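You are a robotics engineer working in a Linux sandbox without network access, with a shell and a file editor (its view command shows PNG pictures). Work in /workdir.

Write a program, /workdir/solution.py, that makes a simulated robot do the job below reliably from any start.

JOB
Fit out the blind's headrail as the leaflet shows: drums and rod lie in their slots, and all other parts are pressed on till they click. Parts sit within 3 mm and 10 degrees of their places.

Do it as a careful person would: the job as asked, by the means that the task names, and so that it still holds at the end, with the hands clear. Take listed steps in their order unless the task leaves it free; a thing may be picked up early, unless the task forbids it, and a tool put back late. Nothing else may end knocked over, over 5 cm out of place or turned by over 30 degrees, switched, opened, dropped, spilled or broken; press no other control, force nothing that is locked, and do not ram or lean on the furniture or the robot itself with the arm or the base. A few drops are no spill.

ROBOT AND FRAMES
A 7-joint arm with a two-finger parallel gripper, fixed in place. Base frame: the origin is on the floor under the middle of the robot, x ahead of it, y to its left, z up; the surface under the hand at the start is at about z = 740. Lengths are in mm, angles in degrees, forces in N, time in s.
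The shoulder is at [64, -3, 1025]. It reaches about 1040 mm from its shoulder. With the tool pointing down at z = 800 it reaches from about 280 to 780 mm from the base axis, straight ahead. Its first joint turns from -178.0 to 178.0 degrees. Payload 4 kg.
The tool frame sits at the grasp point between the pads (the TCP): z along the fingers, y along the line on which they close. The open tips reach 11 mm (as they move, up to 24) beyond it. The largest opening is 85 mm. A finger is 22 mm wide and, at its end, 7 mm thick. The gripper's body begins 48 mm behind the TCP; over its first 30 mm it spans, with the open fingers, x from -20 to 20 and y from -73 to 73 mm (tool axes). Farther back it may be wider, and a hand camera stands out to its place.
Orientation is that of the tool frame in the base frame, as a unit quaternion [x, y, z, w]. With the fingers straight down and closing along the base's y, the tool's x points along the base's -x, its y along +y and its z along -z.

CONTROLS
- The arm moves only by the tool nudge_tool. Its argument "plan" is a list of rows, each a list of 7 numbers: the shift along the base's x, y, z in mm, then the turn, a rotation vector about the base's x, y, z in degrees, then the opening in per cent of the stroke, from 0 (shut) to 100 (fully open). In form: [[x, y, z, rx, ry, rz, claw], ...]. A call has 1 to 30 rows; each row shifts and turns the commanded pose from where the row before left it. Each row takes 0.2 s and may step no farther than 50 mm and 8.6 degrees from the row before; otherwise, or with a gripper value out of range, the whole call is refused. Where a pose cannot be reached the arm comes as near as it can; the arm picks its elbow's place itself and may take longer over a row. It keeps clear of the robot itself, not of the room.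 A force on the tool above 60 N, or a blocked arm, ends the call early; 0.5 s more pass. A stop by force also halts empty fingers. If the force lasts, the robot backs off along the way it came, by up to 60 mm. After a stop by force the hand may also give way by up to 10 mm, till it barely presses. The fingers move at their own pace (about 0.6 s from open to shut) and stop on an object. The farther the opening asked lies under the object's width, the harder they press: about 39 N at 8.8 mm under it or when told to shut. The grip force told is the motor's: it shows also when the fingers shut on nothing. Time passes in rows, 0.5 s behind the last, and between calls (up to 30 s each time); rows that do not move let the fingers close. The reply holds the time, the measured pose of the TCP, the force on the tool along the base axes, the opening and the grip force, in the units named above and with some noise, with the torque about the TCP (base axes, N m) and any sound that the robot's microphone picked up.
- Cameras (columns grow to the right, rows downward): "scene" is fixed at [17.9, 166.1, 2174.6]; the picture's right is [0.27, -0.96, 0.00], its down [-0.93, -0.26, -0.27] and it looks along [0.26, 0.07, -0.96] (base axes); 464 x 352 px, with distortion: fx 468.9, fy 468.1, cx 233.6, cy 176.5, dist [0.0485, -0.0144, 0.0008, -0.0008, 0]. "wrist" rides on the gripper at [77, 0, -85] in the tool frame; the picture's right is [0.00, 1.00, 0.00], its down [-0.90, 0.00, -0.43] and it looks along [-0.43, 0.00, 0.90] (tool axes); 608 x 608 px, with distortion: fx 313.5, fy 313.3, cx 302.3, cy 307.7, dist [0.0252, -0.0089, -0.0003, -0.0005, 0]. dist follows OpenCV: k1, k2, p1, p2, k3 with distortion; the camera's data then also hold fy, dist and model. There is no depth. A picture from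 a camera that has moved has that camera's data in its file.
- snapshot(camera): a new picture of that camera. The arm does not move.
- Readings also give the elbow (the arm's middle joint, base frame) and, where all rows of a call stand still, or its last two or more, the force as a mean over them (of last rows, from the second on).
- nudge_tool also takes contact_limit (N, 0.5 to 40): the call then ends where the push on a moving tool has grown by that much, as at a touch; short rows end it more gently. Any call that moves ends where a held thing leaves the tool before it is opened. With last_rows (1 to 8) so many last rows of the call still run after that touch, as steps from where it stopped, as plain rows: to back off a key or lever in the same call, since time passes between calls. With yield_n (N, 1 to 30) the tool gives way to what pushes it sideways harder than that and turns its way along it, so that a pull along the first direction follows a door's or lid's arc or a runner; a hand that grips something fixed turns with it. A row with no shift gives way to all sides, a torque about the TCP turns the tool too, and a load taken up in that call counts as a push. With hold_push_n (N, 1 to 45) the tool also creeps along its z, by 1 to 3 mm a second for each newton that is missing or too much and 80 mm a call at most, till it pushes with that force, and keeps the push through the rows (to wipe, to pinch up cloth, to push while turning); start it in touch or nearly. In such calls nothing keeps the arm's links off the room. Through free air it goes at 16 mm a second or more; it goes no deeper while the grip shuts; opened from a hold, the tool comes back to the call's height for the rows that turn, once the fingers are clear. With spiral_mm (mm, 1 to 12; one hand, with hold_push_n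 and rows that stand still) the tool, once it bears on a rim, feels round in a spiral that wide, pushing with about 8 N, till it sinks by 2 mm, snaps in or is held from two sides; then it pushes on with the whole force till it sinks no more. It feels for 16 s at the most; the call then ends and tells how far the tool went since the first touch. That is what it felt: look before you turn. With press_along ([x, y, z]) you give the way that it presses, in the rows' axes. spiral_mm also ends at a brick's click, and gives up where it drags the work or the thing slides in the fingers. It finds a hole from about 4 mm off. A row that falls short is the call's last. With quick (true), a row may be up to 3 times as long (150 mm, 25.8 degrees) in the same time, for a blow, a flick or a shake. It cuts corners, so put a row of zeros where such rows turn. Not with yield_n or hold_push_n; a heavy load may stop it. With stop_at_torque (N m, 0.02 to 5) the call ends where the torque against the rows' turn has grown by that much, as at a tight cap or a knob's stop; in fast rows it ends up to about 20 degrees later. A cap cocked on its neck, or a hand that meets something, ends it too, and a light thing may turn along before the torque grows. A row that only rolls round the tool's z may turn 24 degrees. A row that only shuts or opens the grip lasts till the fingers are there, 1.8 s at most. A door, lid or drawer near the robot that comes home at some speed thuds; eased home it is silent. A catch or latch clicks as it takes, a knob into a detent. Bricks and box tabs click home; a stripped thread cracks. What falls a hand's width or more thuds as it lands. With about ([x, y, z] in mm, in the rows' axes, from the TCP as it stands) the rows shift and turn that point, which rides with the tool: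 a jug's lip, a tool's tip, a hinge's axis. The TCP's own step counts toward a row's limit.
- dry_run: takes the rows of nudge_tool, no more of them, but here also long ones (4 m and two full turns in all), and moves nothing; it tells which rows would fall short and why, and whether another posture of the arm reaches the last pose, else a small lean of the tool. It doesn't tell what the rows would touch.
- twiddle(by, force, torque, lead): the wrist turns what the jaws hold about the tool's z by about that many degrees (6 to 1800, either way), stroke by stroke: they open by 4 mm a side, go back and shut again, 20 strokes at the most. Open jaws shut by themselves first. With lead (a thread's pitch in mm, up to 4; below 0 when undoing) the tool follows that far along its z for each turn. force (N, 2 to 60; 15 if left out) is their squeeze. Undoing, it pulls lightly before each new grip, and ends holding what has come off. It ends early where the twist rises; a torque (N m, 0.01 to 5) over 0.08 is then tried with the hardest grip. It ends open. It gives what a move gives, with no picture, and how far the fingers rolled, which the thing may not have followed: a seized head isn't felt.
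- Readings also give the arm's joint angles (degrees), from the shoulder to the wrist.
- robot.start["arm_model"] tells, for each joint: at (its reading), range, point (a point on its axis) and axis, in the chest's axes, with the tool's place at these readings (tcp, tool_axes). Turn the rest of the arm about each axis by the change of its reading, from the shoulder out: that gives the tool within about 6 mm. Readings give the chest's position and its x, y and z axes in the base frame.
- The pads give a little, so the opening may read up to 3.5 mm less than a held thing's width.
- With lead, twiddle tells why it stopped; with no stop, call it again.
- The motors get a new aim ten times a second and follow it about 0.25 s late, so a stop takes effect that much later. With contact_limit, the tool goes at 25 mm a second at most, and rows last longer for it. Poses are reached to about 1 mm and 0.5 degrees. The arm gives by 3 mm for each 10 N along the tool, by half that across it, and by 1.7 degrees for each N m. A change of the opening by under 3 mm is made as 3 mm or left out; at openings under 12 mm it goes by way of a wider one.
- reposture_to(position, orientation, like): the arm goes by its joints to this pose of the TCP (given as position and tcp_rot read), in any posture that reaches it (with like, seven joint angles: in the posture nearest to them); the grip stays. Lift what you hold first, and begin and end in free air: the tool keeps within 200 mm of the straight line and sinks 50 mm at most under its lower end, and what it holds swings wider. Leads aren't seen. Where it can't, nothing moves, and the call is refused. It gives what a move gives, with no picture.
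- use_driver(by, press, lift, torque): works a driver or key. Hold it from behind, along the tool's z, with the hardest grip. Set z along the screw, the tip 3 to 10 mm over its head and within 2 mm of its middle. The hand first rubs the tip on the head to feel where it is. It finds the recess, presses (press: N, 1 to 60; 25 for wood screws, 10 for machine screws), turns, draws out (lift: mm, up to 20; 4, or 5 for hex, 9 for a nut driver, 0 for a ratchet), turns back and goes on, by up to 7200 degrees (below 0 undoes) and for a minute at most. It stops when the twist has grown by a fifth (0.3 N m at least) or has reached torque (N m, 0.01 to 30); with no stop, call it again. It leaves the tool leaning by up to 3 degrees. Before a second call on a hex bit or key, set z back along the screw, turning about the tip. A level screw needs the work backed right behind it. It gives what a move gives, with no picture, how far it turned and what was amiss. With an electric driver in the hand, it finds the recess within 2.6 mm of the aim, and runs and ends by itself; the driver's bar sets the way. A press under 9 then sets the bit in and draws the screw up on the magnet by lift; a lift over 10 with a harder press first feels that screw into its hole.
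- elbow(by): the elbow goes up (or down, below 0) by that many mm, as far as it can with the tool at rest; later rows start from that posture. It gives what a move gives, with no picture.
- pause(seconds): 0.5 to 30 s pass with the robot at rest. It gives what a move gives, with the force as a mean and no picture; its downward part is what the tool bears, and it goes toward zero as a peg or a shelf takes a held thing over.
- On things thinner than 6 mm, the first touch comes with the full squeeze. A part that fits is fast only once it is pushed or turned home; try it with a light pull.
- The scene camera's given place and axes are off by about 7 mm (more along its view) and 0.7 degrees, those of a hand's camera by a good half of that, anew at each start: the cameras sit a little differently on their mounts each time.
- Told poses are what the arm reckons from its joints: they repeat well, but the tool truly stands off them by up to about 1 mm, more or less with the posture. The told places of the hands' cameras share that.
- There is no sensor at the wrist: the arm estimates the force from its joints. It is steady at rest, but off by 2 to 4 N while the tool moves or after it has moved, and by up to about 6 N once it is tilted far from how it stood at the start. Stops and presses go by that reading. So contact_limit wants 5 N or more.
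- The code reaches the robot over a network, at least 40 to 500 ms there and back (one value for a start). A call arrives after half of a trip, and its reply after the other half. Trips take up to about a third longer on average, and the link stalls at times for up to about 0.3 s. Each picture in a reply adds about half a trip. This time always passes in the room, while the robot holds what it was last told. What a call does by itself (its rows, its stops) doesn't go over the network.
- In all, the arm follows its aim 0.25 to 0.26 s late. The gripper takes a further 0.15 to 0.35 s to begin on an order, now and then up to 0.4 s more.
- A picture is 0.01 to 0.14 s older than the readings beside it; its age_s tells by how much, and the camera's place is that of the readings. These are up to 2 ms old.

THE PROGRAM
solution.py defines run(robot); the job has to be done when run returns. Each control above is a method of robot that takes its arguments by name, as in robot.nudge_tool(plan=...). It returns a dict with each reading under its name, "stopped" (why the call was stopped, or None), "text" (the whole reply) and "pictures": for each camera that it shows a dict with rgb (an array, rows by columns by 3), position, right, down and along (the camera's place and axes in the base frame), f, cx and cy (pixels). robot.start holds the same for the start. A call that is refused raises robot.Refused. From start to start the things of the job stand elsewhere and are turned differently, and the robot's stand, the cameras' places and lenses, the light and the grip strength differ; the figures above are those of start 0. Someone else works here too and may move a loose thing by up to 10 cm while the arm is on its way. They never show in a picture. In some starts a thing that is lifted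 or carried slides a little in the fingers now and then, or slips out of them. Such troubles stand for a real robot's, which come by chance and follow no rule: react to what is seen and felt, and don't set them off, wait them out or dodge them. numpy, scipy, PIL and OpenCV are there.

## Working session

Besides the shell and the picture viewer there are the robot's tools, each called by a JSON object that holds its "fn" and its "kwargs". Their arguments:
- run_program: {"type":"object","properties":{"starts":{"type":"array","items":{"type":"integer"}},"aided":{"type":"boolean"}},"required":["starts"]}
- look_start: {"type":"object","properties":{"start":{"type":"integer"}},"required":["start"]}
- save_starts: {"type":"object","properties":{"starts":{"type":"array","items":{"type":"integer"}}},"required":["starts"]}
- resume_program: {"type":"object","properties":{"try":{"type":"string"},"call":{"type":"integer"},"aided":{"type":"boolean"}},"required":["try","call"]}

Start 0 reads:
t: 0.0
position: [294.4, 325.2, 1034.2]
tcp_rot: [0.0, 1.0, 0.0, 0.0]
force: [0.0, 0.0, 0.0]
ft_torque: [0.0, 0.0, 0.0]
opening: 85.3
gripper_force: 0.1
joint angles: [53.4, 13.7, -0.7, 92.9, 0.2, 73.4, 125.8]
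elbow: [124.3, 77.0, 1433.9]
chest position: [0.0, 0.1, 1024.7]
chest axes: [[1.0, 0.0, 0.0], [0.0, 1.0, 0.0], [0.0, 0.0, 1.0]]
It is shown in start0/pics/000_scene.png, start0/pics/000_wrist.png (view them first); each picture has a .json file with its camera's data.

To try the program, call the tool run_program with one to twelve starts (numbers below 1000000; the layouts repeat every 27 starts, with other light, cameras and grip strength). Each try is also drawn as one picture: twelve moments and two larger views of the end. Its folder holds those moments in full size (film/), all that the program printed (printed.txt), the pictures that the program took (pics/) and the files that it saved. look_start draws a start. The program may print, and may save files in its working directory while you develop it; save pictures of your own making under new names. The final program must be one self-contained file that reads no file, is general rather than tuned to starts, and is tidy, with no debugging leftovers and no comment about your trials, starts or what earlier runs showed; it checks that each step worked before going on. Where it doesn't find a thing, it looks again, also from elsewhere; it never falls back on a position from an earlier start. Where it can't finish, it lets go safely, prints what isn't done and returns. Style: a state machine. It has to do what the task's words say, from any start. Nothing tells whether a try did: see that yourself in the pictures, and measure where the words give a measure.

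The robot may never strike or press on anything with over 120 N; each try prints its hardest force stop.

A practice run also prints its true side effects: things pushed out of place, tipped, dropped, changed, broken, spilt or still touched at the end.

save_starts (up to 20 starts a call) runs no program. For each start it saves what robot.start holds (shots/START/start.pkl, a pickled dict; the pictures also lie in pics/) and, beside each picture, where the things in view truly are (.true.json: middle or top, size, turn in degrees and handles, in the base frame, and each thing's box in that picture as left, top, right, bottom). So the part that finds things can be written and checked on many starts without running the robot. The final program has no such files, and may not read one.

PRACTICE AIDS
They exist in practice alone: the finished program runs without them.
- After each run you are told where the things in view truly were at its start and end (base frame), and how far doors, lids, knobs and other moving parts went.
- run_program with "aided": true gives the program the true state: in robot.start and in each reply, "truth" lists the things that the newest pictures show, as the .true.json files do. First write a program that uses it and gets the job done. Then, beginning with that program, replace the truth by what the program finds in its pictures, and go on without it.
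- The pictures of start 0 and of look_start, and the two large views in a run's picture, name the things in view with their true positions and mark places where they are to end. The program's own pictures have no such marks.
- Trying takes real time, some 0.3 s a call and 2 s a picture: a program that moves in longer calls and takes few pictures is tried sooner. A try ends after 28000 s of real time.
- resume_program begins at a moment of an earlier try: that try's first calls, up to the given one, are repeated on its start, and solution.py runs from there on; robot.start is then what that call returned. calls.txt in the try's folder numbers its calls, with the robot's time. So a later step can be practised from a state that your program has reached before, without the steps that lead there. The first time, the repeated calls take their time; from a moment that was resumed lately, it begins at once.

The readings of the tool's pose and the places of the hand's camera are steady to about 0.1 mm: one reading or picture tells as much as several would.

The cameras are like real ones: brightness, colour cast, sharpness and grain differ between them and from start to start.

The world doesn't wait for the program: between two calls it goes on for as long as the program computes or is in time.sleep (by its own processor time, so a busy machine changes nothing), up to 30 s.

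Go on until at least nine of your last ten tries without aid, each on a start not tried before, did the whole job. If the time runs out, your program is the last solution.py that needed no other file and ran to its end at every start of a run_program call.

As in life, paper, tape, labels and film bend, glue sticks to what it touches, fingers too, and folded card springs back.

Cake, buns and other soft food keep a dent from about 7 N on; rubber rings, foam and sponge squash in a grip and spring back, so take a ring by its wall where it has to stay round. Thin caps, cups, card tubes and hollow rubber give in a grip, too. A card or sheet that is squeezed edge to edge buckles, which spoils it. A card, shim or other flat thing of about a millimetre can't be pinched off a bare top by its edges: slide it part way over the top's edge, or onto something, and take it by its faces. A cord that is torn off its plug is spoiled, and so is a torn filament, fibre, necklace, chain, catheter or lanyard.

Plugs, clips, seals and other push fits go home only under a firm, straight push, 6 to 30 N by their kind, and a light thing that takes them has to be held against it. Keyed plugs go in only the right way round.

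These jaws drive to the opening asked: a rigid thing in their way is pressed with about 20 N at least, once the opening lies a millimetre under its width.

```bash
cd /workdir; ls -laR . | head -50; cat start0/pics/*.json; nproc; free -g; python3 -V; pip list 2>/dev/null
```

```text
.:
total 16
drwxr-xr-x  4 agent agent 4096 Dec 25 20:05 .
drwxr-xr-x 22 root  root  4096 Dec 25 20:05 ..
drwxr-xr-x  2 agent agent 4096 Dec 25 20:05 pics
drwxr-xr-x  3 agent agent 4096 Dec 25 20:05 start0

./pics:
total 8
drwxr-xr-x 2 agent agent 4096 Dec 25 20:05 .
drwxr-xr-x 4 agent agent 4096 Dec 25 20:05 ..

./start0:
total 12
drwxr-xr-x 3 agent agent 4096 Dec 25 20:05 .
drwxr-xr-x 4 agent agent 4096 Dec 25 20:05 ..
drwxr-xr-x 2 agent agent 4096 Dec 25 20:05 pics

./start0/pics:
total 732
drwxr-xr-x 2 agent agent   4096 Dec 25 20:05 .
drwxr-xr-x 3 agent agent   4096 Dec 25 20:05 ..
-rw-r--r-- 1 agent agent    270 Jan  1  1970 000_scene.json
-rw-r--r-- 1 agent agent 248916 Jan  1  1970 000_scene.png
-rw-r--r-- 1 agent agent    272 Jan  1  1970 000_wrist.json
-rw-r--r-- 1 agent agent 480453 Jan  1  1970 000_wrist.png
{"position": [17.9, 166.1, 2174.6], "right": [0.2696, -0.963, 0.0], "down": [-0.9266, -0.2595, -0.2721], "along": [0.262, 0.0734, -0.9623], "f": 468.9, "cx": 233.6, "cy": 176.5, "fy": 468.1, "dist": [0.0485, -0.0144, 0.0008, -0.0008, 0], "model": "radial", "age_s": 0.1}{"position": [217.9, 325.1, 1119.0], "right": [-0.0009, 1.0, -0.0006], "down": [0.904, 0.001, 0.4275], "along": [0.4275, -0.0001, -0.904], "f": 313.5, "cx": 302.3, "cy": 307.7, "fy": 313.3, "dist": [0.0252, -0.0089, -0.0003, -0.0005, 0], "model": "radial", "age_s": 0.095}2
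               total        used        free      shared  buff/cache   available
Mem:               3           0           3           0           0           3
Swap:              0           0           0
Python 3.13.15
```

View /workdir/start0/pics/000_scene.png

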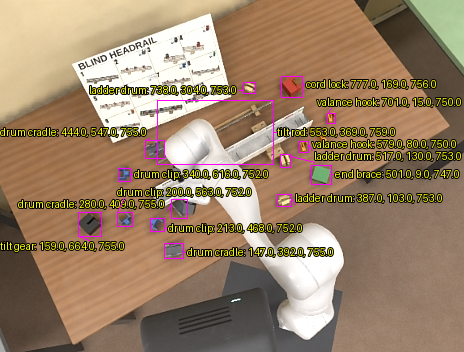

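View /workdir/start0/pics/000_wrist.png

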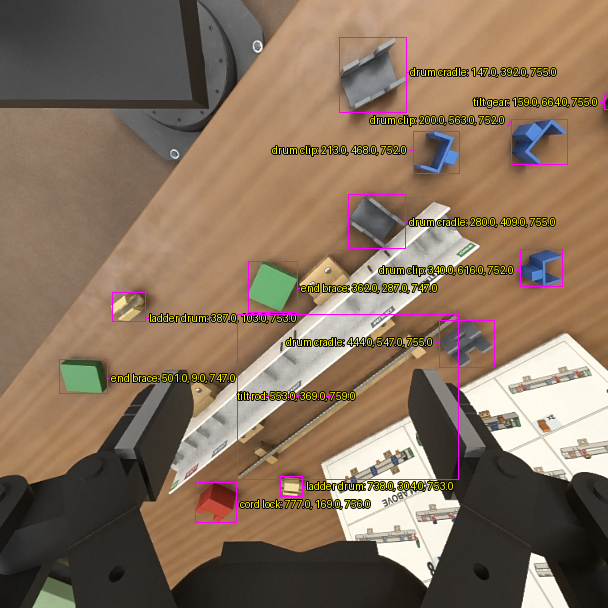

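{"fn": "save_starts", "kwargs": {"starts": [0,1,2,3,4,5,6,7,8,9,10,11,12,13]}}

```text
shots/0: start.pkl, pics/000_scene.true.json, pics/000_wrist.true.json
shots/1: start.pkl, pics/000_scene.true.json, pics/000_wrist.true.json
shots/2: start.pkl, pics/000_scene.true.json, pics/000_wrist.true.json
shots/3: start.pkl, pics/000_scene.true.json, pics/000_wrist.true.json
shots/4: start.pkl, pics/000_scene.true.json, pics/000_wrist.true.json
shots/5: start.pkl, pics/000_scene.true.json, pics/000_wrist.true.json
shots/6: start.pkl, pics/000_scene.true.json, pics/000_wrist.true.json
shots/7: start.pkl, pics/000_scene.true.json, pics/000_wrist.true.json
shots/8: start.pkl, pics/000_scene.true.json, pics/000_wrist.true.json
shots/9: start.pkl, pics/000_scene.true.json, pics/000_wrist.true.json
shots/10: start.pkl, pics/000_scene.true.json, pics/000_wrist.true.json
shots/11: start.pkl, pics/000_scene.true.json, pics/000_wrist.true.json
shots/12: start.pkl, pics/000_scene.true.json, pics/000_wrist.true.json
shots/13: start.pkl, pics/000_scene.true.json, pics/000_wrist.true.json
```

{"fn": "look_start", "kwargs": {"start": 1}}

```text
t: 0.0
position: [507.8, 9.1, 1014.8]
tcp_rot: [0.001, 1.0, 0.0, 0.001]
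force: [0.0, 0.0, 0.0]
ft_torque: [0.0, 0.0, 0.0]
opening: 85.2
gripper_force: 0.0
joint angles: [-35.0, 31.8, -59.3, 85.6, 27.6, 78.2, 153.9]
elbow: [232.9, -132.0, 1385.2]
chest position: [-0.0, 0.3, 1024.8]
chest axes: [[1.0, 0.0, 0.0], [0.0, 1.0, 0.0], [0.0, 0.0, 1.0]]
pictures: runs/002_start1/pics/000_scene.png, runs/002_start1/pics/000_wrist.png
```

```bash
cd /workdir; ls -R shots/0 runs; cat shots/0/pics/000_scene.true.json; echo; cat shots/0/pics/000_wrist.true.json; python3 -c "
import pickle
d=pickle.load(open('shots/0/start.pkl','rb'))
for k,v in d.items():
    if k=='pictures':
        for c,p in v.items():
            print(c,{a:(b if a!='rgb' else b.shape) for a,b in p.items()})
    else: print(k,v)
import cv2,scipy,numpy;print(cv2.__version__,scipy.__version__,numpy.__version__)
"; python3 -c "import torch"; python3 -c "import numba"; python3 -c "import matplotlib"; python3 -c "import sklearn"; which gcc cc g++
```

```text
runs:
002_start1

runs/002_start1:
pics

runs/002_start1/pics:
000_scene.json
000_scene.png
000_wrist.json
000_wrist.png

shots/0:
pics
start.pkl

shots/0/pics:
000_scene.json
000_scene.png
000_scene.true.json
000_wrist.json
000_wrist.png
000_wrist.true.json
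{"time_s": 0.0, "things": [{"name": "ladder drum", "centre": [387.0, 103.0, 753.0], "size": [38.0, 27.0, 27.0], "yaw": -54.0, "tilt": 0, "foot_top_z": [740.0, 767.0], "box": [277, 194, 291, 206]}, {"name": "ladder drum", "centre": [517.0, 130.0, 753.0], "size": [38.0, 27.0, 27.0], "yaw": -147.0, "tilt": 0, "foot_top_z": [740.0, 767.0], "box": [280, 154, 290, 167]}, {"name": "ladder drum", "centre": [738.0, 304.0, 753.0], "size": [38.0, 27.0, 27.0], "yaw": 81.0, "tilt": 0, "foot_top_z": [740.0, 767.0], "box": [243, 82, 255, 93]}, {"name": "tilt rod", "centre": [553.0, 369.0, 759.0], "size": [434.0, 6.0, 6.0], "yaw": -45.0, "tilt": 0, "foot_top_z": [756.0, 762.0], "box": [157, 100, 273, 164]}, {"name": "drum cradle", "centre": [280.0, 409.0, 755.0], "size": [34.0, 49.0, 30.0], "yaw": -34.0, "tilt": 0, "foot_top_z": [740.0, 770.0], "box": [171, 199, 187, 218]}, {"name": "drum cradle", "centre": [147.0, 392.0, 755.0], "size": [34.0, 49.0, 30.0], "yaw": -155.0, "tilt": 0, "foot_top_z": [740.0, 770.0], "box": [164, 243, 183, 258]}, {"name": "drum cradle", "centre": [444.0, 547.0, 755.0], "size": [34.0, 49.0, 30.0], "yaw": -136.0, "tilt": 0, "foot_top_z": [740.0, 770.0], "box": [145, 140, 164, 158]}, {"name": "tilt gear", "centre": [159.0, 664.0, 755.0], "size": [30.0, 49.0, 46.0], "yaw": 150.0, "tilt": 90, "foot_top_z": [740.0, 770.0], "box": [78, 212, 101, 236]}, {"name": "cord lock", "centre": [777.0, 169.0, 756.0], "size": [32.0, 49.0, 46.0], "yaw": 140.0, "tilt": 90, "foot_top_z": [740.0, 772.0], "box": [281, 76, 302, 97]}, {"name": "drum clip", "centre": [200.0, 563.0, 752.0], "size": [24.0, 34.0, 33.0], "yaw": -122.0, "tilt": 90, "foot_top_z": [740.0, 764.0], "box": [117, 212, 132, 226]}, {"name": "drum clip", "centre": [213.0, 468.0, 752.0], "size": [24.0, 34.0, 33.0],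 "yaw": 74.0, "tilt": 90, "foot_top_z": [740.0, 764.0], "box": [150, 218, 164, 231]}, {"name": "drum clip", "centre": [340.0, 616.0, 752.0], "size": [24.0, 34.0, 33.0], "yaw": -71.0, "tilt": 90, "foot_top_z": [740.0, 764.0], "box": [118, 168, 130, 181]}, {"name": "end brace", "centre": [501.0, 9.0, 747.0], "size": [14.0, 50.0, 48.0], "yaw": -5.0, "tilt": 90, "foot_top_z": [740.0, 754.0], "box": [311, 165, 331, 184]}, {"name": "end brace", "centre": [362.0, 287.0, 747.0], "size": [14.0, 50.0, 48.0], "yaw": 64.0, "tilt": 90, "foot_top_z": [740.0, 754.0]}, {"name": "valance hook", "centre": [579.0, 80.0, 750.0], "size": [20.0, 23.0, 30.0], "yaw": 173.0, "tilt": 90, "foot_top_z": [740.0, 760.0], "box": [299, 141, 308, 152]}, {"name": "valance hook", "centre": [701.0, 15.0, 750.0], "size": [20.0, 23.0, 30.0], "yaw": 161.0, "tilt": 90, "foot_top_z": [740.0, 760.0], "box": [327, 113, 335, 123]}]}
{"time_s": 0.0, "things": [{"name": "ladder drum", "centre": [387.0, 103.0, 753.0], "size": [38.0, 27.0, 27.0], "yaw": -54.0, "tilt": 0, "foot_top_z": [740.0, 767.0], "box": [112, 292, 145, 321]}, {"name": "ladder drum", "centre": [517.0, 130.0, 753.0], "size": [38.0, 27.0, 27.0], "yaw": -147.0, "tilt": 0, "foot_top_z": [740.0, 767.0]}, {"name": "ladder drum", "centre": [738.0, 304.0, 753.0], "size": [38.0, 27.0, 27.0], "yaw": 81.0, "tilt": 0, "foot_top_z": [740.0, 767.0], "box": [280, 476, 302, 496]}, {"name": "tilt rod", "centre": [553.0, 369.0, 759.0], "size": [434.0, 6.0, 6.0], "yaw": -45.0, "tilt": 0, "foot_top_z": [756.0, 762.0], "box": [237, 314, 458, 479]}, {"name": "drum cradle", "centre": [280.0, 409.0, 755.0], "size": [34.0, 49.0, 30.0], "yaw": -34.0, "tilt": 0, "foot_top_z": [740.0, 770.0], "box": [348, 194, 405, 248]}, {"name": "drum cradle", "centre": [147.0, 392.0, 755.0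], "size": [34.0, 49.0, 30.0], "yaw": -155.0, "tilt": 0, "foot_top_z": [740.0, 770.0], "box": [339, 37, 406, 112]}, {"name": "drum cradle", "centre": [444.0, 547.0, 755.0], "size": [34.0, 49.0, 30.0], "yaw": -136.0, "tilt": 0, "foot_top_z": [740.0, 770.0], "box": [439, 320, 494, 367]}, {"name": "tilt gear", "centre": [159.0, 664.0, 755.0], "size": [30.0, 49.0, 46.0], "yaw": 150.0, "tilt": 90, "foot_top_z": [740.0, 770.0], "box": [604, 93, 612, 109]}, {"name": "cord lock", "centre": [777.0, 169.0, 756.0], "size": [32.0, 49.0, 46.0], "yaw": 140.0, "tilt": 90, "foot_top_z": [740.0, 772.0], "box": [195, 482, 236, 522]}, {"name": "drum clip", "centre": [200.0, 563.0, 752.0], "size": [24.0, 34.0, 33.0], "yaw": -122.0, "tilt": 90, "foot_top_z": [740.0, 764.0], "box": [511, 119, 567, 164]}, {"name": "drum clip", "centre": [213.0, 468.0, 752.0], "size": [24.0, 34.0, 33.0], "yaw": 74.0, "tilt": 90, "foot_top_z": [740.0, 764.0], "box": [413, 131, 459, 173]}, {"name": "drum clip", "centre": [340.0, 616.0, 752.0], "size": [24.0, 34.0, 33.0], "yaw": -71.0, "tilt": 90, "foot_top_z": [740.0, 764.0], "box": [520, 249, 562, 286]}, {"name": "end brace", "centre": [501.0, 9.0, 747.0], "size": [14.0, 50.0, 48.0], "yaw": -5.0, "tilt": 90, "foot_top_z": [740.0, 754.0], "box": [59, 359, 107, 393]}, {"name": "end brace", "centre": [362.0, 287.0, 747.0], "size": [14.0, 50.0, 48.0], "yaw": 64.0, "tilt": 90, "foot_top_z": [740.0, 754.0], "box": [248, 261, 297, 312]}, {"name": "valance hook", "centre": [579.0, 80.0, 750.0], "size": [20.0, 23.0, 30.0], "yaw": 173.0, "tilt": 90, "foot_top_z": [740.0, 760.0]}, {"name": "valance hook", "centre": [701.0, 15.0, 750.0], "size": [20.0, 23.0, 30.0], "yaw": 161.0, "tilt": 90, "foot_top_z": [740.0, 760.0]}]}stopped None
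text t: 0.0
position: [294.4, 325.2, 1034.2]
tcp_rot: [0.0, 1.0, 0.0, 0.0]
force: [0.0, 0.0, 0.0]
ft_torque: [0.0, 0.0, 0.0]
opening: 85.3
gripper_force: 0.1
joint angles: [53.4, 13.7, -0.7, 92.9, 0.2, 73.4, 125.8]
elbow: [124.3, 77.0, 1433.9]
chest position: [0.0, 0.1, 1024.7]
chest axes: [[1.0, 0.0, 0.0], [0.0, 1.0, 0.0], [0.0, 0.0, 1.0]]
t 0.0
position [294.4, 325.2, 1034.2]
tcp_rot [0.0, 1.0, 0.0, 0.0]
force [0.0, 0.0, 0.0]
ft_torque [0.0, 0.0, 0.0]
opening 85.3
gripper_force 0.1
joint angles [53.4, 13.7, -0.7, 92.9, 0.2, 73.4, 125.8]
elbow [124.3, 77.0, 1433.9]
chest position [0.0, 0.1, 1024.7]
chest axes [[1.0, 0.0, 0.0], [0.0, 1.0, 0.0], [0.0, 0.0, 1.0]]
scene {'position': array([  17.9,  166.1, 2174.6]), 'right': array([ 0.2696, -0.963 ,  0.    ]), 'down': array([-0.9266, -0.2595, -0.2721]), 'along': array([ 0.262 ,  0.0734, -0.9623]), 'f': 468.9, 'cx': 233.6, 'cy': 176.5, 'fy': 468.1, 'dist': array([ 0.0485, -0.0144,  0.0008, -0.0008,  0.    ]), 'model': 'radial', 'age_s': 0.1, 'rgb': (352, 464, 3)}
wrist {'position': array([ 217.9,  325.1, 1119. ]), 'right': array([-9.e-04,  1.e+00, -6.e-04]), 'down': array([0.904 , 0.001 , 0.4275]), 'along': array([ 4.275e-01, -1.000e-04, -9.040e-01]), 'f': 313.5, 'cx': 302.3, 'cy': 307.7, 'fy': 313.3, 'dist': array([ 0.0252, -0.0089, -0.0003, -0.0005,  0.    ]), 'model': 'radial', 'age_s': 0.095, 'rgb': (608, 608, 3)}
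arm_model {'at': [53.43, 13.71, -0.74, 92.9, 0.16, 73.38, 125.84], 'range': [[-175.0, 175.0], [-126.0, 126.0], [-175.0, 175.0], [2.0, 145.0], [-175.0, 175.0], [-117.0, 117.0], [-175.0, 175.0]], 'point': [[60.0, 0.0, -128.4], [64.3, -3.2, 0.0], [99.1, 33.0, 204.4], [123.7, 76.8, 408.8], [235.3, 242.5, 349.2], [294.6, 325.0, 319.0], [294.4, 325.1, 151.5]], 'axis': [[0.0, 0.0, 1.0], [-0.8031, 0.5959, 0.0], [-0.1412, -0.1903, -0.9715], [-0.8105, 0.5857, 0.0031], [-0.5606, -0.7772, 0.2858], [-0.811, 0.5851, 0.0004], [0.0003, -0.0004, 1.0]], 'slides': [False, False, False, False, False, False, False], 'tcp': [294.4, 325.2, 9.5], 'tool_axes': [[-1.0, -0.0005, 0.0003], [-0.0005, 1.0, 0.0004], [-0.0003, 0.0004, -1.0]]}
4.12.0 1.16.1 2.3.5Traceback (most recent call last):
  File "<string>", line 1, in <module>
    import torch
ModuleNotFoundError: No module named 'torch'
Traceback (most recent call last):
  File "<string>", line 1, in <module>
    import numba
ModuleNotFoundError: No module named 'numba'
Traceback (most recent call last):
  File "<string>", line 1, in <module>
    import matplotlib
ModuleNotFoundError: No module named 'matplotlib'
Traceback (most recent call last):
  File "<string>", line 1, in <module>
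    import sklearn
ModuleNotFoundError: No module named 'sklearn'
which: no gcc in (/usr/local/sbin:/usr/local/bin:/usr/sbin:/usr/bin:/sbin:/bin)
which: no cc in (/usr/local/sbin:/usr/local/bin:/usr/sbin:/usr/bin:/sbin:/bin)
which: no g++ in (/usr/local/sbin:/usr/local/bin:/usr/sbin:/usr/bin:/sbin:/bin)
```

View /workdir/runs/002_start1/pics/000_scene.png

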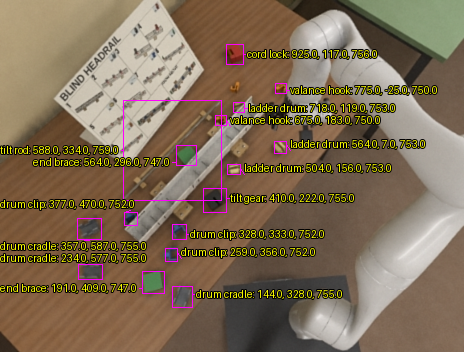

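View /workdir/runs/002_start1/pics/000_wrist.png

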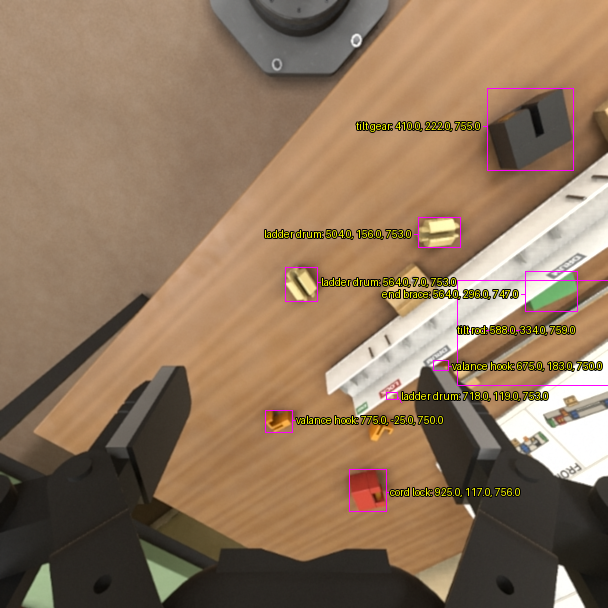

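```bash
cd /workdir; mkdir -p tmp; python3 -c "
import cv2,numpy as np
ims=[cv2.imread(f'shots/{i}/pics/000_scene.png') for i in range(12)]
print([i.shape for i in ims])
ims=[cv2.resize(i,(464,352)) for i in ims]
cv2.imwrite('tmp/scenes.png',np.vstack([np.hstack(ims[r*4:r*4+4]) for r in range(3)]))
cv2.imwrite('tmp/w0.png',cv2.resize(cv2.imread('shots/0/pics/000_wrist.png'),None,fx=2.5,fy=2.5,interpolation=cv2.INTER_CUBIC))
"
for i in 0 1 2 3 4 5 6 7 8 9 10 11 12 13; do python3 -c "
import json,pickle
d=pickle.load(open('shots/$i/start.pkl','rb'))
print($i,d['position'],d['tcp_rot'],d['joint angles'],d['pictures']['scene']['position'],d['pictures']['scene']['f'],d['pictures']['wrist']['f'],d['chest position'], d['arm_model']['point'][1])
t=json.load(open('shots/$i/pics/000_scene.true.json'))['things']
print('   ',len(t),[(x['centre'],x['yaw'],x['size']) for x in t if x['name']=='tilt rod'])
"; done
```

```text
[(352, 464, 3), (352, 464, 3), (352, 464, 3), (352, 464, 3), (352, 464, 3), (352, 464, 3), (352, 464, 3), (352, 464, 3), (352, 464, 3), (352, 464, 3), (352, 464, 3), (352, 464, 3)]
0 [294.4, 325.2, 1034.2] [0.0, 1.0, 0.0, 0.0] [53.4, 13.7, -0.7, 92.9, 0.2, 73.4, 125.8] [  17.9  166.1 2174.6] 468.9 313.5 [0.0, 0.1, 1024.7] [64.3, -3.2, 0.0]
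    16 [([553.0, 369.0, 759.0], -45.0, [434.0, 6.0, 6.0])]
1 [507.8, 9.1, 1014.8] [0.001, 1.0, 0.0, 0.001] [-35.0, 31.8, -59.3, 85.6, 27.6, 78.2, 153.9] [  77.1  199.2 1861.7] 388.5 313.5 [-0.0, 0.3, 1024.8] [56.9, -4.4, 0.0]
    16 [([588.0, 334.0, 759.0], -45.0, [434.0, 6.0, 6.0])]
2 [472.3, -269.9, 1045.8] [-0.001, 1.0, 0.0, 0.001] [-14.5, 27.0, 31.4, 74.3, -13.9, 82.3, -135.0] [ 150.5  710.3 1490.3] 382.5 313.5 [-0.1, -0.1, 1024.8] [58.7, -5.2, 0.0]
    16 [([602.0, -80.0, 759.0], -90.0, [434.0, 6.0, 6.0])]
3 [88.6, -365.3, 1097.5] [0.0, 1.0, 0.0, 0.0] [-85.5, 7.4, 0.2, 89.0, 0.0, 83.6, -94.2] [ 574.3 -182.9 1830.6] 397.3 313.5 [-0.1, 0.0, 1024.8] [54.6, -0.4, 0.0]
    16 [([270.0, -552.0, 759.0], -180.0, [434.0, 6.0, 6.0])]
4 [380.1, 258.8, 1095.1] [-0.001, 1.0, 0.0, 0.0] [26.4, 14.5, -16.6, 81.3, 4.1, 84.8, 137.2] [ 222.9  -78.8 1843.6] 410.6 313.5 [-0.1, -0.2, 1024.9] [62.4, -4.8, 0.0]
    16 [([602.0, -80.0, 759.0], -90.0, [434.0, 6.0, 6.0])]
5 [441.6, -129.5, 1107.9] [-0.001, 1.0, 0.0, 0.002] [1.7, 12.4, 26.9, 82.1, -5.7, 86.7, -155.0] [ 236.1  156.1 1903.9] 389.2 313.5 [-0.1, 0.0, 1024.8] [60.2, -5.4, 0.0]
    16 [([602.0, 220.0, 759.0], -90.0, [434.0, 6.0, 6.0])]
6 [152.7, 343.9, 1090.4] [0.0, 1.0, 0.0, 0.0] [74.4, 6.1, -0.3, 91.8, 0.0, 82.0, 105.3] [ 235.2  -27.  2181.9] 468.9 313.5 [-0.1, -0.0, 1024.7] [65.2, -1.4, 0.0]
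    16 [([482.0, 440.0, 759.0], -45.0, [434.0, 6.0, 6.0])]
7 [299.4, -348.7, 1040.6] [0.0, 1.0, 0.0, 0.001] [-55.4, 16.3, 0.5, 88.1, -0.2, 75.5, -124.0] [ 282.6  -51.6 1840.4] 369.7 313.5 [-0.0, -0.1, 1024.7] [55.6, -3.0, 0.0]
    16 [([752.0, -80.0, 759.0], -90.0, [434.0, 6.0, 6.0])]
8 [450.3, -93.9, 1078.1] [0.0, 1.0, 0.0, 0.0] [0.5, 12.4, 18.1, 86.8, -3.9, 81.4, -162.2] [ 146.8  110.6 1901.7] 426.6 313.5 [0.2, -0.0, 1024.7] [60.0, -5.4, 0.0]
    16 [([553.0, 369.0, 759.0], -45.0, [434.0, 6.0, 6.0])]
9 [409.1, 129.6, 1074.7] [0.001, 1.0, 0.002, 0.0] [-25.2, 16.3, -59.3, 90.4, 14.0, 81.2, 144.7] [-356.6  438.3 1473.4] 410.3 313.5 [-0.1, -0.2, 1025.0] [57.7, -4.9, 0.0]
    16 [([553.0, 369.0, 759.0], -45.0, [434.0, 6.0, 6.0])]
10 [451.7, 302.2, 1030.7] [0.0, 1.0, 0.0, 0.0] [33.6, 26.6, -6.4, 74.9, 2.9, 78.7, 140.1] [ 154.    49.7 2148. ] 468.9 313.5 [0.0, -0.1, 1024.7] [63.0, -4.5, 0.0]
    16 [([553.0, 369.0, 759.0], -45.0, [434.0, 6.0, 6.0])]
11 [428.8, 165.9, 1094.4] [0.0, 1.0, 0.0, 0.0] [2.2, 14.8, -29.2, 82.4, 7.2, 84.6, 148.8] [ 420.6   31.4 1817.2] 257.5 313.5 [0.0, 0.0, 1024.9] [60.2, -5.4, 0.0]
    16 [([702.0, 120.0, 759.0], -90.0, [434.0, 6.0, 6.0])]
12 [490.6, 49.8, 1017.2] [0.0, 1.0, 0.0, 0.001] [-28.5, 27.4, -53.7, 88.1, 22.6, 75.9, 152.3] [ 478.4  -27.2 1816.1] 318.5 313.5 [0.0, 0.1, 1024.8] [57.4, -4.7, 0.0]
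    16 [([694.0, 298.0, 759.0], -45.0, [434.0, 6.0, 6.0])]
13 [77.9, 452.8, 1010.0] [0.001, 1.0, -0.001, 0.0] [85.5, 21.6, -3.0, 86.2, 1.1, 72.2, 91.3] [ 452.3   58.5 1793.2] 300.0 313.5 [0.0, 0.3, 1025.1] [65.4, -0.4, 0.0]
    16 [([553.0, 440.0, 759.0], -45.0, [434.0, 6.0, 6.0])]
```

View /workdir/tmp/scenes.png

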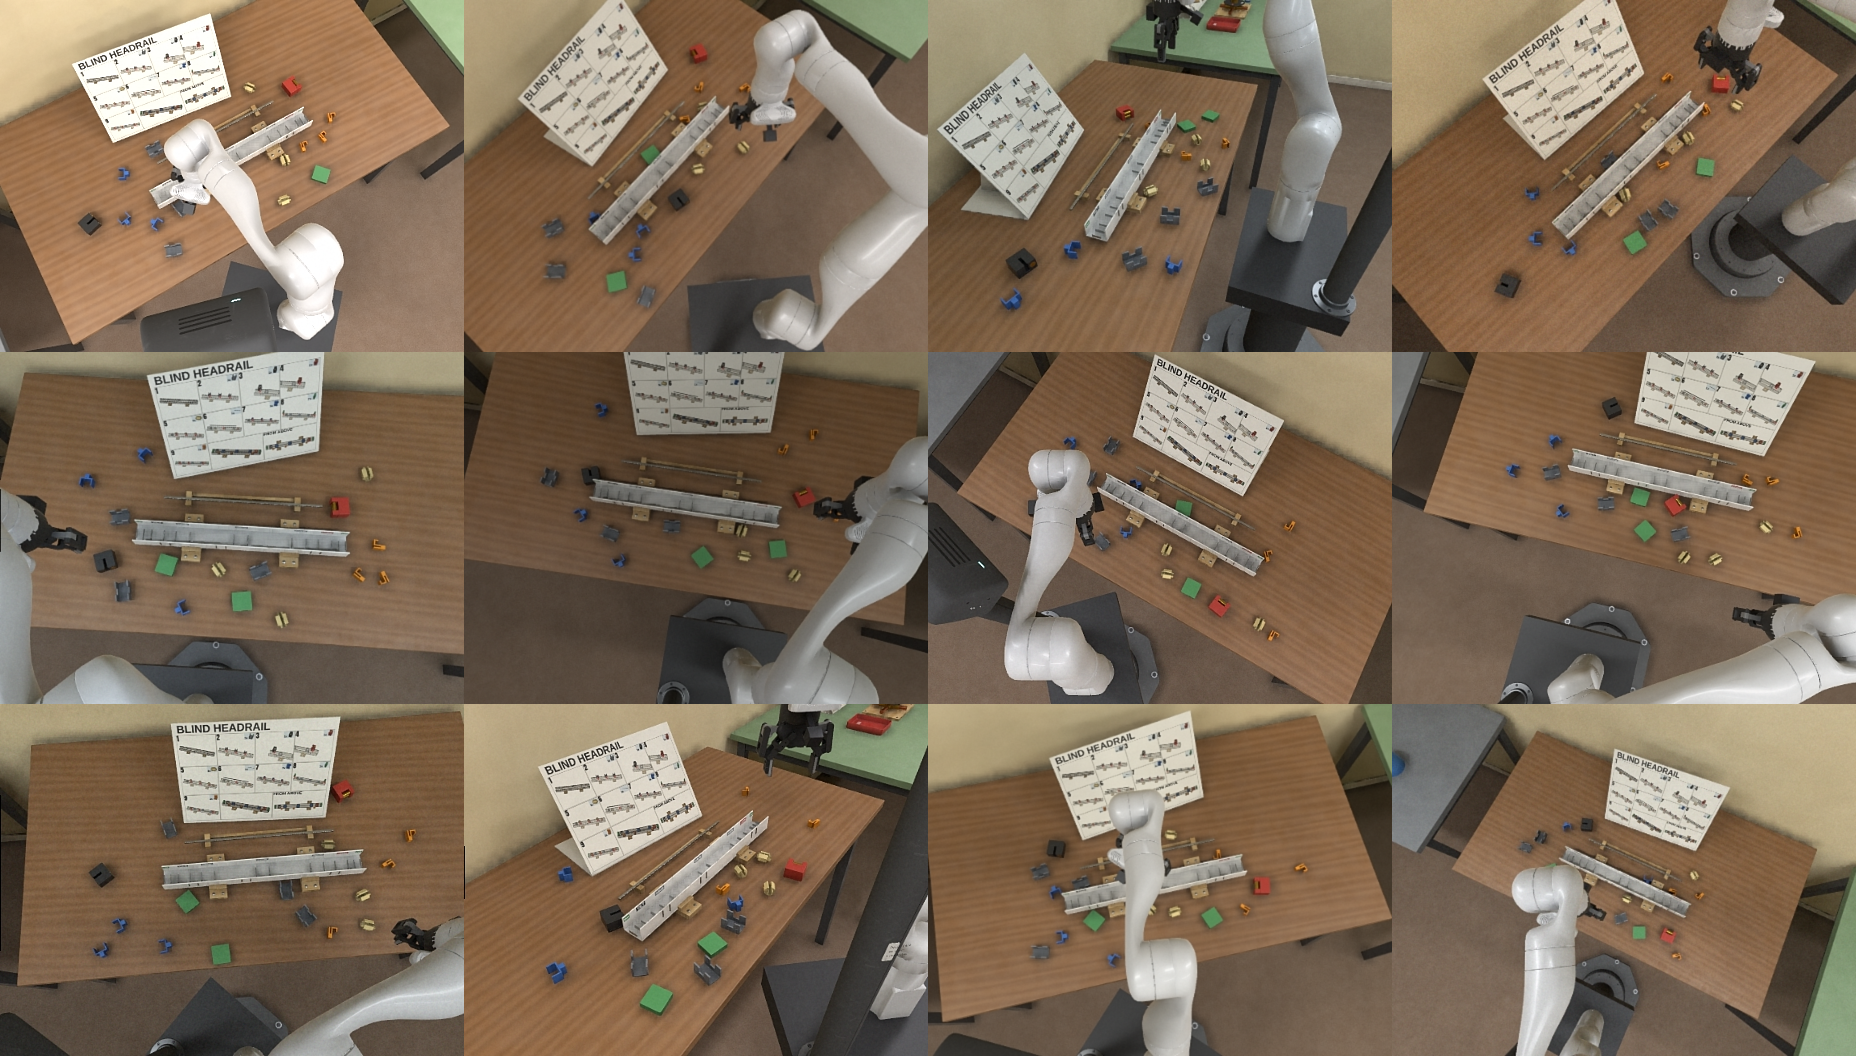

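View /workdir/tmp/w0.png

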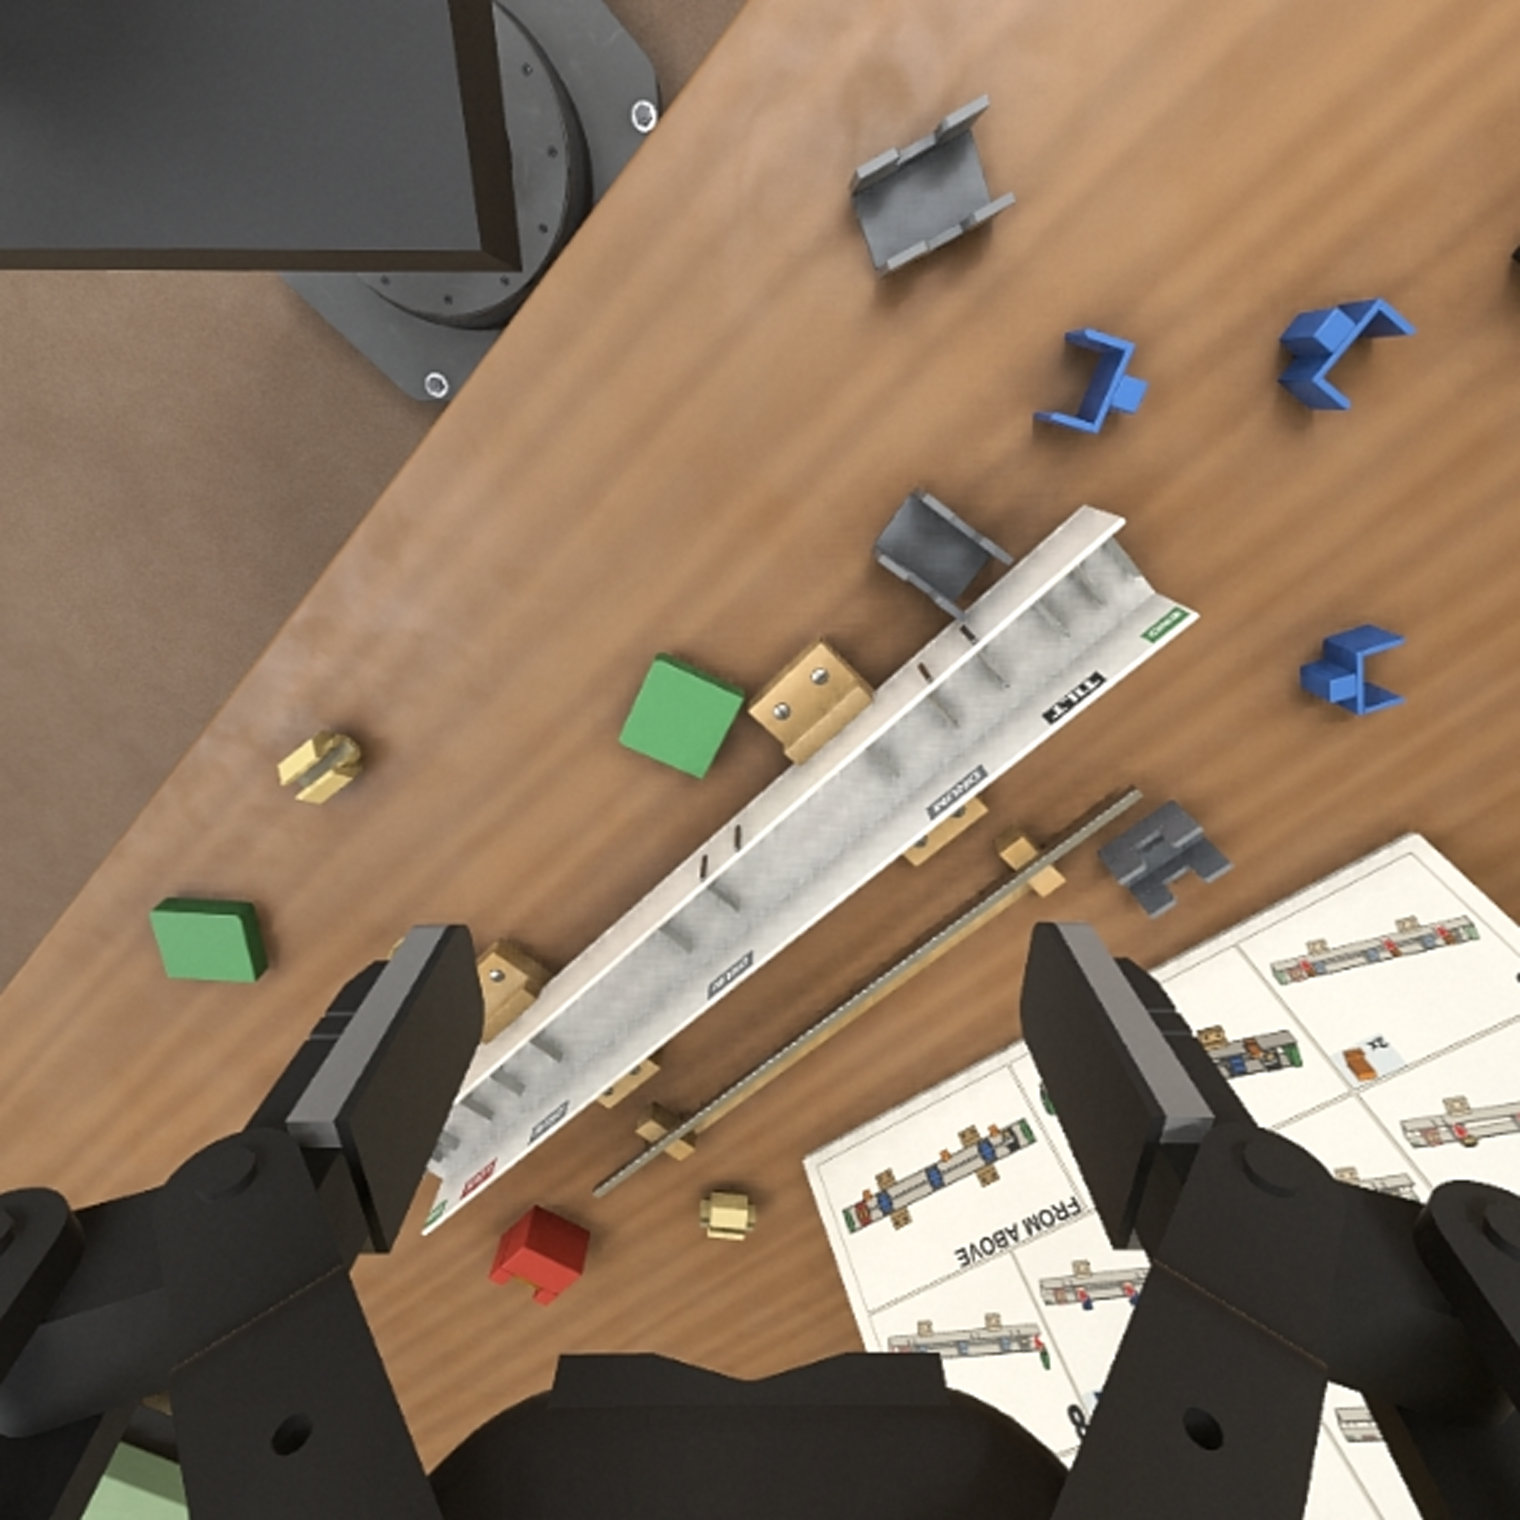

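{"fn": "save_starts", "kwargs": {"starts": [14,15,16,17,18,19,20,21,22,23,24,25,26,27,28,31]}}

```text
shots/14: start.pkl, pics/000_scene.true.json, pics/000_wrist.true.json
shots/15: start.pkl, pics/000_scene.true.json, pics/000_wrist.true.json
shots/16: start.pkl, pics/000_scene.true.json, pics/000_wrist.true.json
shots/17: start.pkl, pics/000_scene.true.json, pics/000_wrist.true.json
shots/18: start.pkl, pics/000_scene.true.json, pics/000_wrist.true.json
shots/19: start.pkl, pics/000_scene.true.json, pics/000_wrist.true.json
shots/20: start.pkl, pics/000_scene.true.json, pics/000_wrist.true.json
shots/21: start.pkl, pics/000_scene.true.json, pics/000_wrist.true.json
shots/22: start.pkl, pics/000_scene.true.json, pics/000_wrist.true.json
shots/23: start.pkl, pics/000_scene.true.json, pics/000_wrist.true.json
shots/24: start.pkl, pics/000_scene.true.json, pics/000_wrist.true.json
shots/25: start.pkl, pics/000_scene.true.json, pics/000_wrist.true.json
shots/26: start.pkl, pics/000_scene.true.json, pics/000_wrist.true.json
shots/27: start.pkl, pics/000_scene.true.json, pics/000_wrist.true.json
shots/28: start.pkl, pics/000_scene.true.json, pics/000_wrist.true.json
shots/31: start.pkl, pics/000_scene.true.json, pics/000_wrist.true.json
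```

```bash
cd /workdir; cat > tmp/cam.py <<'E'
import numpy as np, cv2, pickle, json
def K(p): return np.array([[p['f'],0,p['cx']],[0,p.get('fy',p['f']),p['cy']],[0,0,1.]])
def Rc(p): return np.array([p['right'],p['down'],p['along']],float)
def ray(p,uv):
    n=cv2.undistortPoints(np.array(uv,float).reshape(-1,1,2),K(p),np.array(p['dist'],float)).reshape(-1,2)
    return np.c_[n,np.ones(len(n))]@Rc(p)
def onz(p,uv,z):
    d=ray(p,uv);o=np.array(p['position']);return o+d*((z-o[2])/d[:,2:3])
def proj(p,X):
    X=np.array(X,float).reshape(-1,3);c=(X-np.array(p['position']))@Rc(p).T
    return cv2.projectPoints(c,np.zeros(3),np.zeros(3),K(p),np.array(p['dist'],float))[0].reshape(-1,2)
def load(path):
    p=json.load(open(path.replace('.png','.json')));p['rgb']=cv2.imread(path)[:,:,::-1].copy();return p
E
python3 -c "
import sys;sys.path.insert(0,'tmp')
from cam import *
p=load('shots/4/pics/000_scene.png')
print(onz(p,[(174,126),(319,98)],740))
for z in (900,950,1000): print(onz(p,[(148,22),(325,-5)],z))
print(onz(p,[(135,169),(134,190),(349,182),(348,203)],790))
for t in json.load(open('shots/4/pics/000_scene.true.json'))['things']: print(t)
"
```

```text
[[ 653.40347745  119.30084337  740.        ]
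 [ 766.77841914 -294.7340526   740.        ]]
[[ 876.29254959  186.22390695  900.        ]
 [ 987.19624391 -275.22401116  900.        ]]
[[ 841.67022288  172.18067322  950.        ]
 [ 946.69729076 -264.81578674  950.        ]]
[[ 807.04789618  158.13743949 1000.        ]
 [ 906.19833761 -254.40756233 1000.        ]]
[[ 505.35681792  201.42392284  790.        ]
 [ 448.17786765  196.92169285  790.        ]
 [ 505.04486647 -366.10028672  790.        ]
 [ 448.35323296 -362.92463315  790.        ]]
{'name': 'ladder drum', 'centre': [411.0, -26.0, 753.0], 'size': [38.0, 27.0, 27.0], 'yaw': 39.0, 'tilt': 0, 'foot_top_z': [740.0, 767.0], 'box': [212, 210, 226, 225]}
{'name': 'ladder drum', 'centre': [293.0, -196.0, 753.0], 'size': [38.0, 27.0, 27.0], 'yaw': -160.0, 'tilt': 0, 'foot_top_z': [740.0, 767.0], 'box': [275, 260, 288, 276]}
{'name': 'ladder drum', 'centre': [707.0, -421.0, 753.0], 'size': [38.0, 27.0, 27.0], 'yaw': -168.0, 'tilt': 0, 'foot_top_z': [740.0, 767.0], 'box': [360, 115, 373, 129]}
{'name': 'tilt rod', 'centre': [602.0, -80.0, 759.0], 'size': [434.0, 6.0, 6.0], 'yaw': -90.0, 'tilt': 0, 'foot_top_z': [756.0, 762.0], 'box': [164, 144, 322, 156]}
{'name': 'drum cradle', 'centre': [538.0, 251.0, 755.0], 'size': [34.0, 49.0, 30.0], 'yaw': 10.0, 'tilt': 0, 'foot_top_z': [740.0, 770.0], 'box': [108, 156, 130, 173]}
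{'name': 'drum cradle', 'centre': [340.0, 216.0, 755.0], 'size': [34.0, 49.0, 30.0], 'yaw': -78.0, 'tilt': 0, 'foot_top_z': [740.0, 770.0], 'box': [114, 228, 132, 250]}
{'name': 'drum cradle', 'centre': [414.0, -136.0, 755.0], 'size': [34.0, 49.0, 30.0], 'yaw': -154.0, 'tilt': 0, 'foot_top_z': [740.0, 770.0], 'box': [249, 208, 272, 229]}
{'name': 'tilt gear', 'centre': [416.0, 271.0, 755.0], 'size': [30.0, 49.0, 46.0], 'yaw': 21.0, 'tilt': 90, 'foot_top_z': [740.0, 770.0], 'box': [93, 197, 118, 221]}
{'name': 'cord lock', 'centre': [602.0, -344.0, 756.0], 'size': [32.0, 49.0, 46.0], 'yaw': -86.0, 'tilt': 90, 'foot_top_z': [740.0, 772.0], 'box': [329, 145, 350, 166]}
{'name': 'drum clip', 'centre': [729.0, 209.0, 752.0], 'size': [24.0, 34.0, 33.0], 'yaw': 55.0, 'tilt': 90, 'foot_top_z': [740.0, 764.0], 'box': [137, 96, 153, 112]}
{'name': 'drum clip', 'centre': [639.0, 355.0, 752.0], 'size': [24.0, 34.0, 33.0], 'yaw': -3.0, 'tilt': 90, 'foot_top_z': [740.0, 764.0], 'box': [79, 122, 95, 136]}
{'name': 'drum clip', 'centre': [306.0, 61.0, 752.0], 'size': [24.0, 34.0, 33.0], 'yaw': 119.0, 'tilt': 90, 'foot_top_z': [740.0, 764.0], 'box': [174, 247, 190, 263]}
{'name': 'end brace', 'centre': [417.0, 112.0, 747.0], 'size': [14.0, 50.0, 48.0], 'yaw': -103.0, 'tilt': 90, 'foot_top_z': [740.0, 754.0], 'box': [155, 201, 178, 225]}
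{'name': 'end brace', 'centre': [333.0, -92.0, 747.0], 'size': [14.0, 50.0, 48.0], 'yaw': 8.0, 'tilt': 90, 'foot_top_z': [740.0, 754.0], 'box': [231, 239, 252, 260]}
{'name': 'valance hook', 'centre': [505.0, -448.0, 750.0], 'size': [20.0, 23.0, 30.0], 'yaw': -134.0, 'tilt': 90, 'foot_top_z': [740.0, 760.0], 'box': [372, 187, 385, 199]}
{'name': 'valance hook', 'centre': [416.0, -453.0, 750.0], 'size': [20.0, 23.0, 30.0], 'yaw': -14.0, 'tilt': 90, 'foot_top_z': [740.0, 760.0], 'box': [377, 219, 390, 234]}
```

```bash
cd /workdir; cat > tmp/lib.py <<'E'
import numpy as np, cv2, pickle
from scipy.spatial.transform import Rotation as Rot
def unit(v):
    v=np.asarray(v,float);return v/np.linalg.norm(v)
def frame(z,x):
    z=unit(z);x=unit(np.asarray(x,float)-z*np.dot(x,z));return np.c_[x,np.cross(z,x),z]
def Rz(a): return Rot.from_euler('z',a,degrees=True).as_matrix()
class Arm:
    def __init__(s,robot):
        s.r=robot;s.last=robot.start;s.p=np.array(robot.start['position'],float);s.R=Rot.from_quat(robot.start['tcp_rot']).as_matrix();s.claw=100.
    def rows(s,p,R,claw,step=45,ang=8):
        d=np.asarray(p,float)-s.p;w=Rot.from_matrix(R@s.R.T).as_rotvec(degrees=True)
        n=int(max(1,np.ceil(np.linalg.norm(d)/step),np.ceil(np.linalg.norm(w)/ang)))
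        return [[*(d/n),*(w/n),claw] for _ in range(n)]
    def go(s,p=None,R=None,claw=None,step=45,still=0,**kw):
        p=s.p if p is None else np.asarray(p,float);R=s.R if R is None else R
        s.claw=s.claw if claw is None else claw
        rows=s.rows(p,R,s.claw,step)+[[0,0,0,0,0,0,s.claw]]*still
        rows=[[float(x) for x in r] for r in rows]
        for i in range(0,len(rows),30):
            s.last=s.r.nudge_tool(plan=rows[i:i+30],**kw)
            if s.last['stopped']: break
        s.p,s.R=p,R
        if s.last['stopped']:
            print('STOP',s.last['stopped'])
            s.p=np.array(s.last['position'],float);s.R=Rot.from_quat(s.last['tcp_rot']).as_matrix()
        e=np.array(s.last['position'])-p
        if np.linalg.norm(e)>2: print('off',e)
        return s.last
    def snap(s,c='wrist'):
        return s.r.snapshot(camera=c)['pictures'][c]
E
cat tmp/lib.py > solution.py; cat >> solution.py <<'E'
def run(robot):
    a=Arm(robot)
    b0=np.array([653.4,119.3,740]);d=unit([113.4,-414,0]);n=np.array([-d[1],d[0],0]);up=n*np.sin(np.radians(31))+np.array([0,0,np.cos(np.radians(31))])
    N=np.cross(d,up)
    print(N)
    R=frame(-N,-up)
    r=a.go([480,-80,1050])
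    print(r['text'],r.keys(),r['pictures'].keys())
    a.snap()
    def view(u,v,dist):
        c=b0+d*u+up*v+N*dist
        p=c-R@np.array([77,0,-85])
        r=a.go(p,R,still=1);print(u,v,r['position'],r['joint angles']);a.snap()
    view(215,170,300)
    for v in (235,140,55):
        for u in ((60,165,270,375) if v!=140 else (375,270,165,60)):
            view(u,v,150)
    view(215,170,300)
    print(robot.snapshot(camera='scene')['text'])
E
```

```text
(no output)
```

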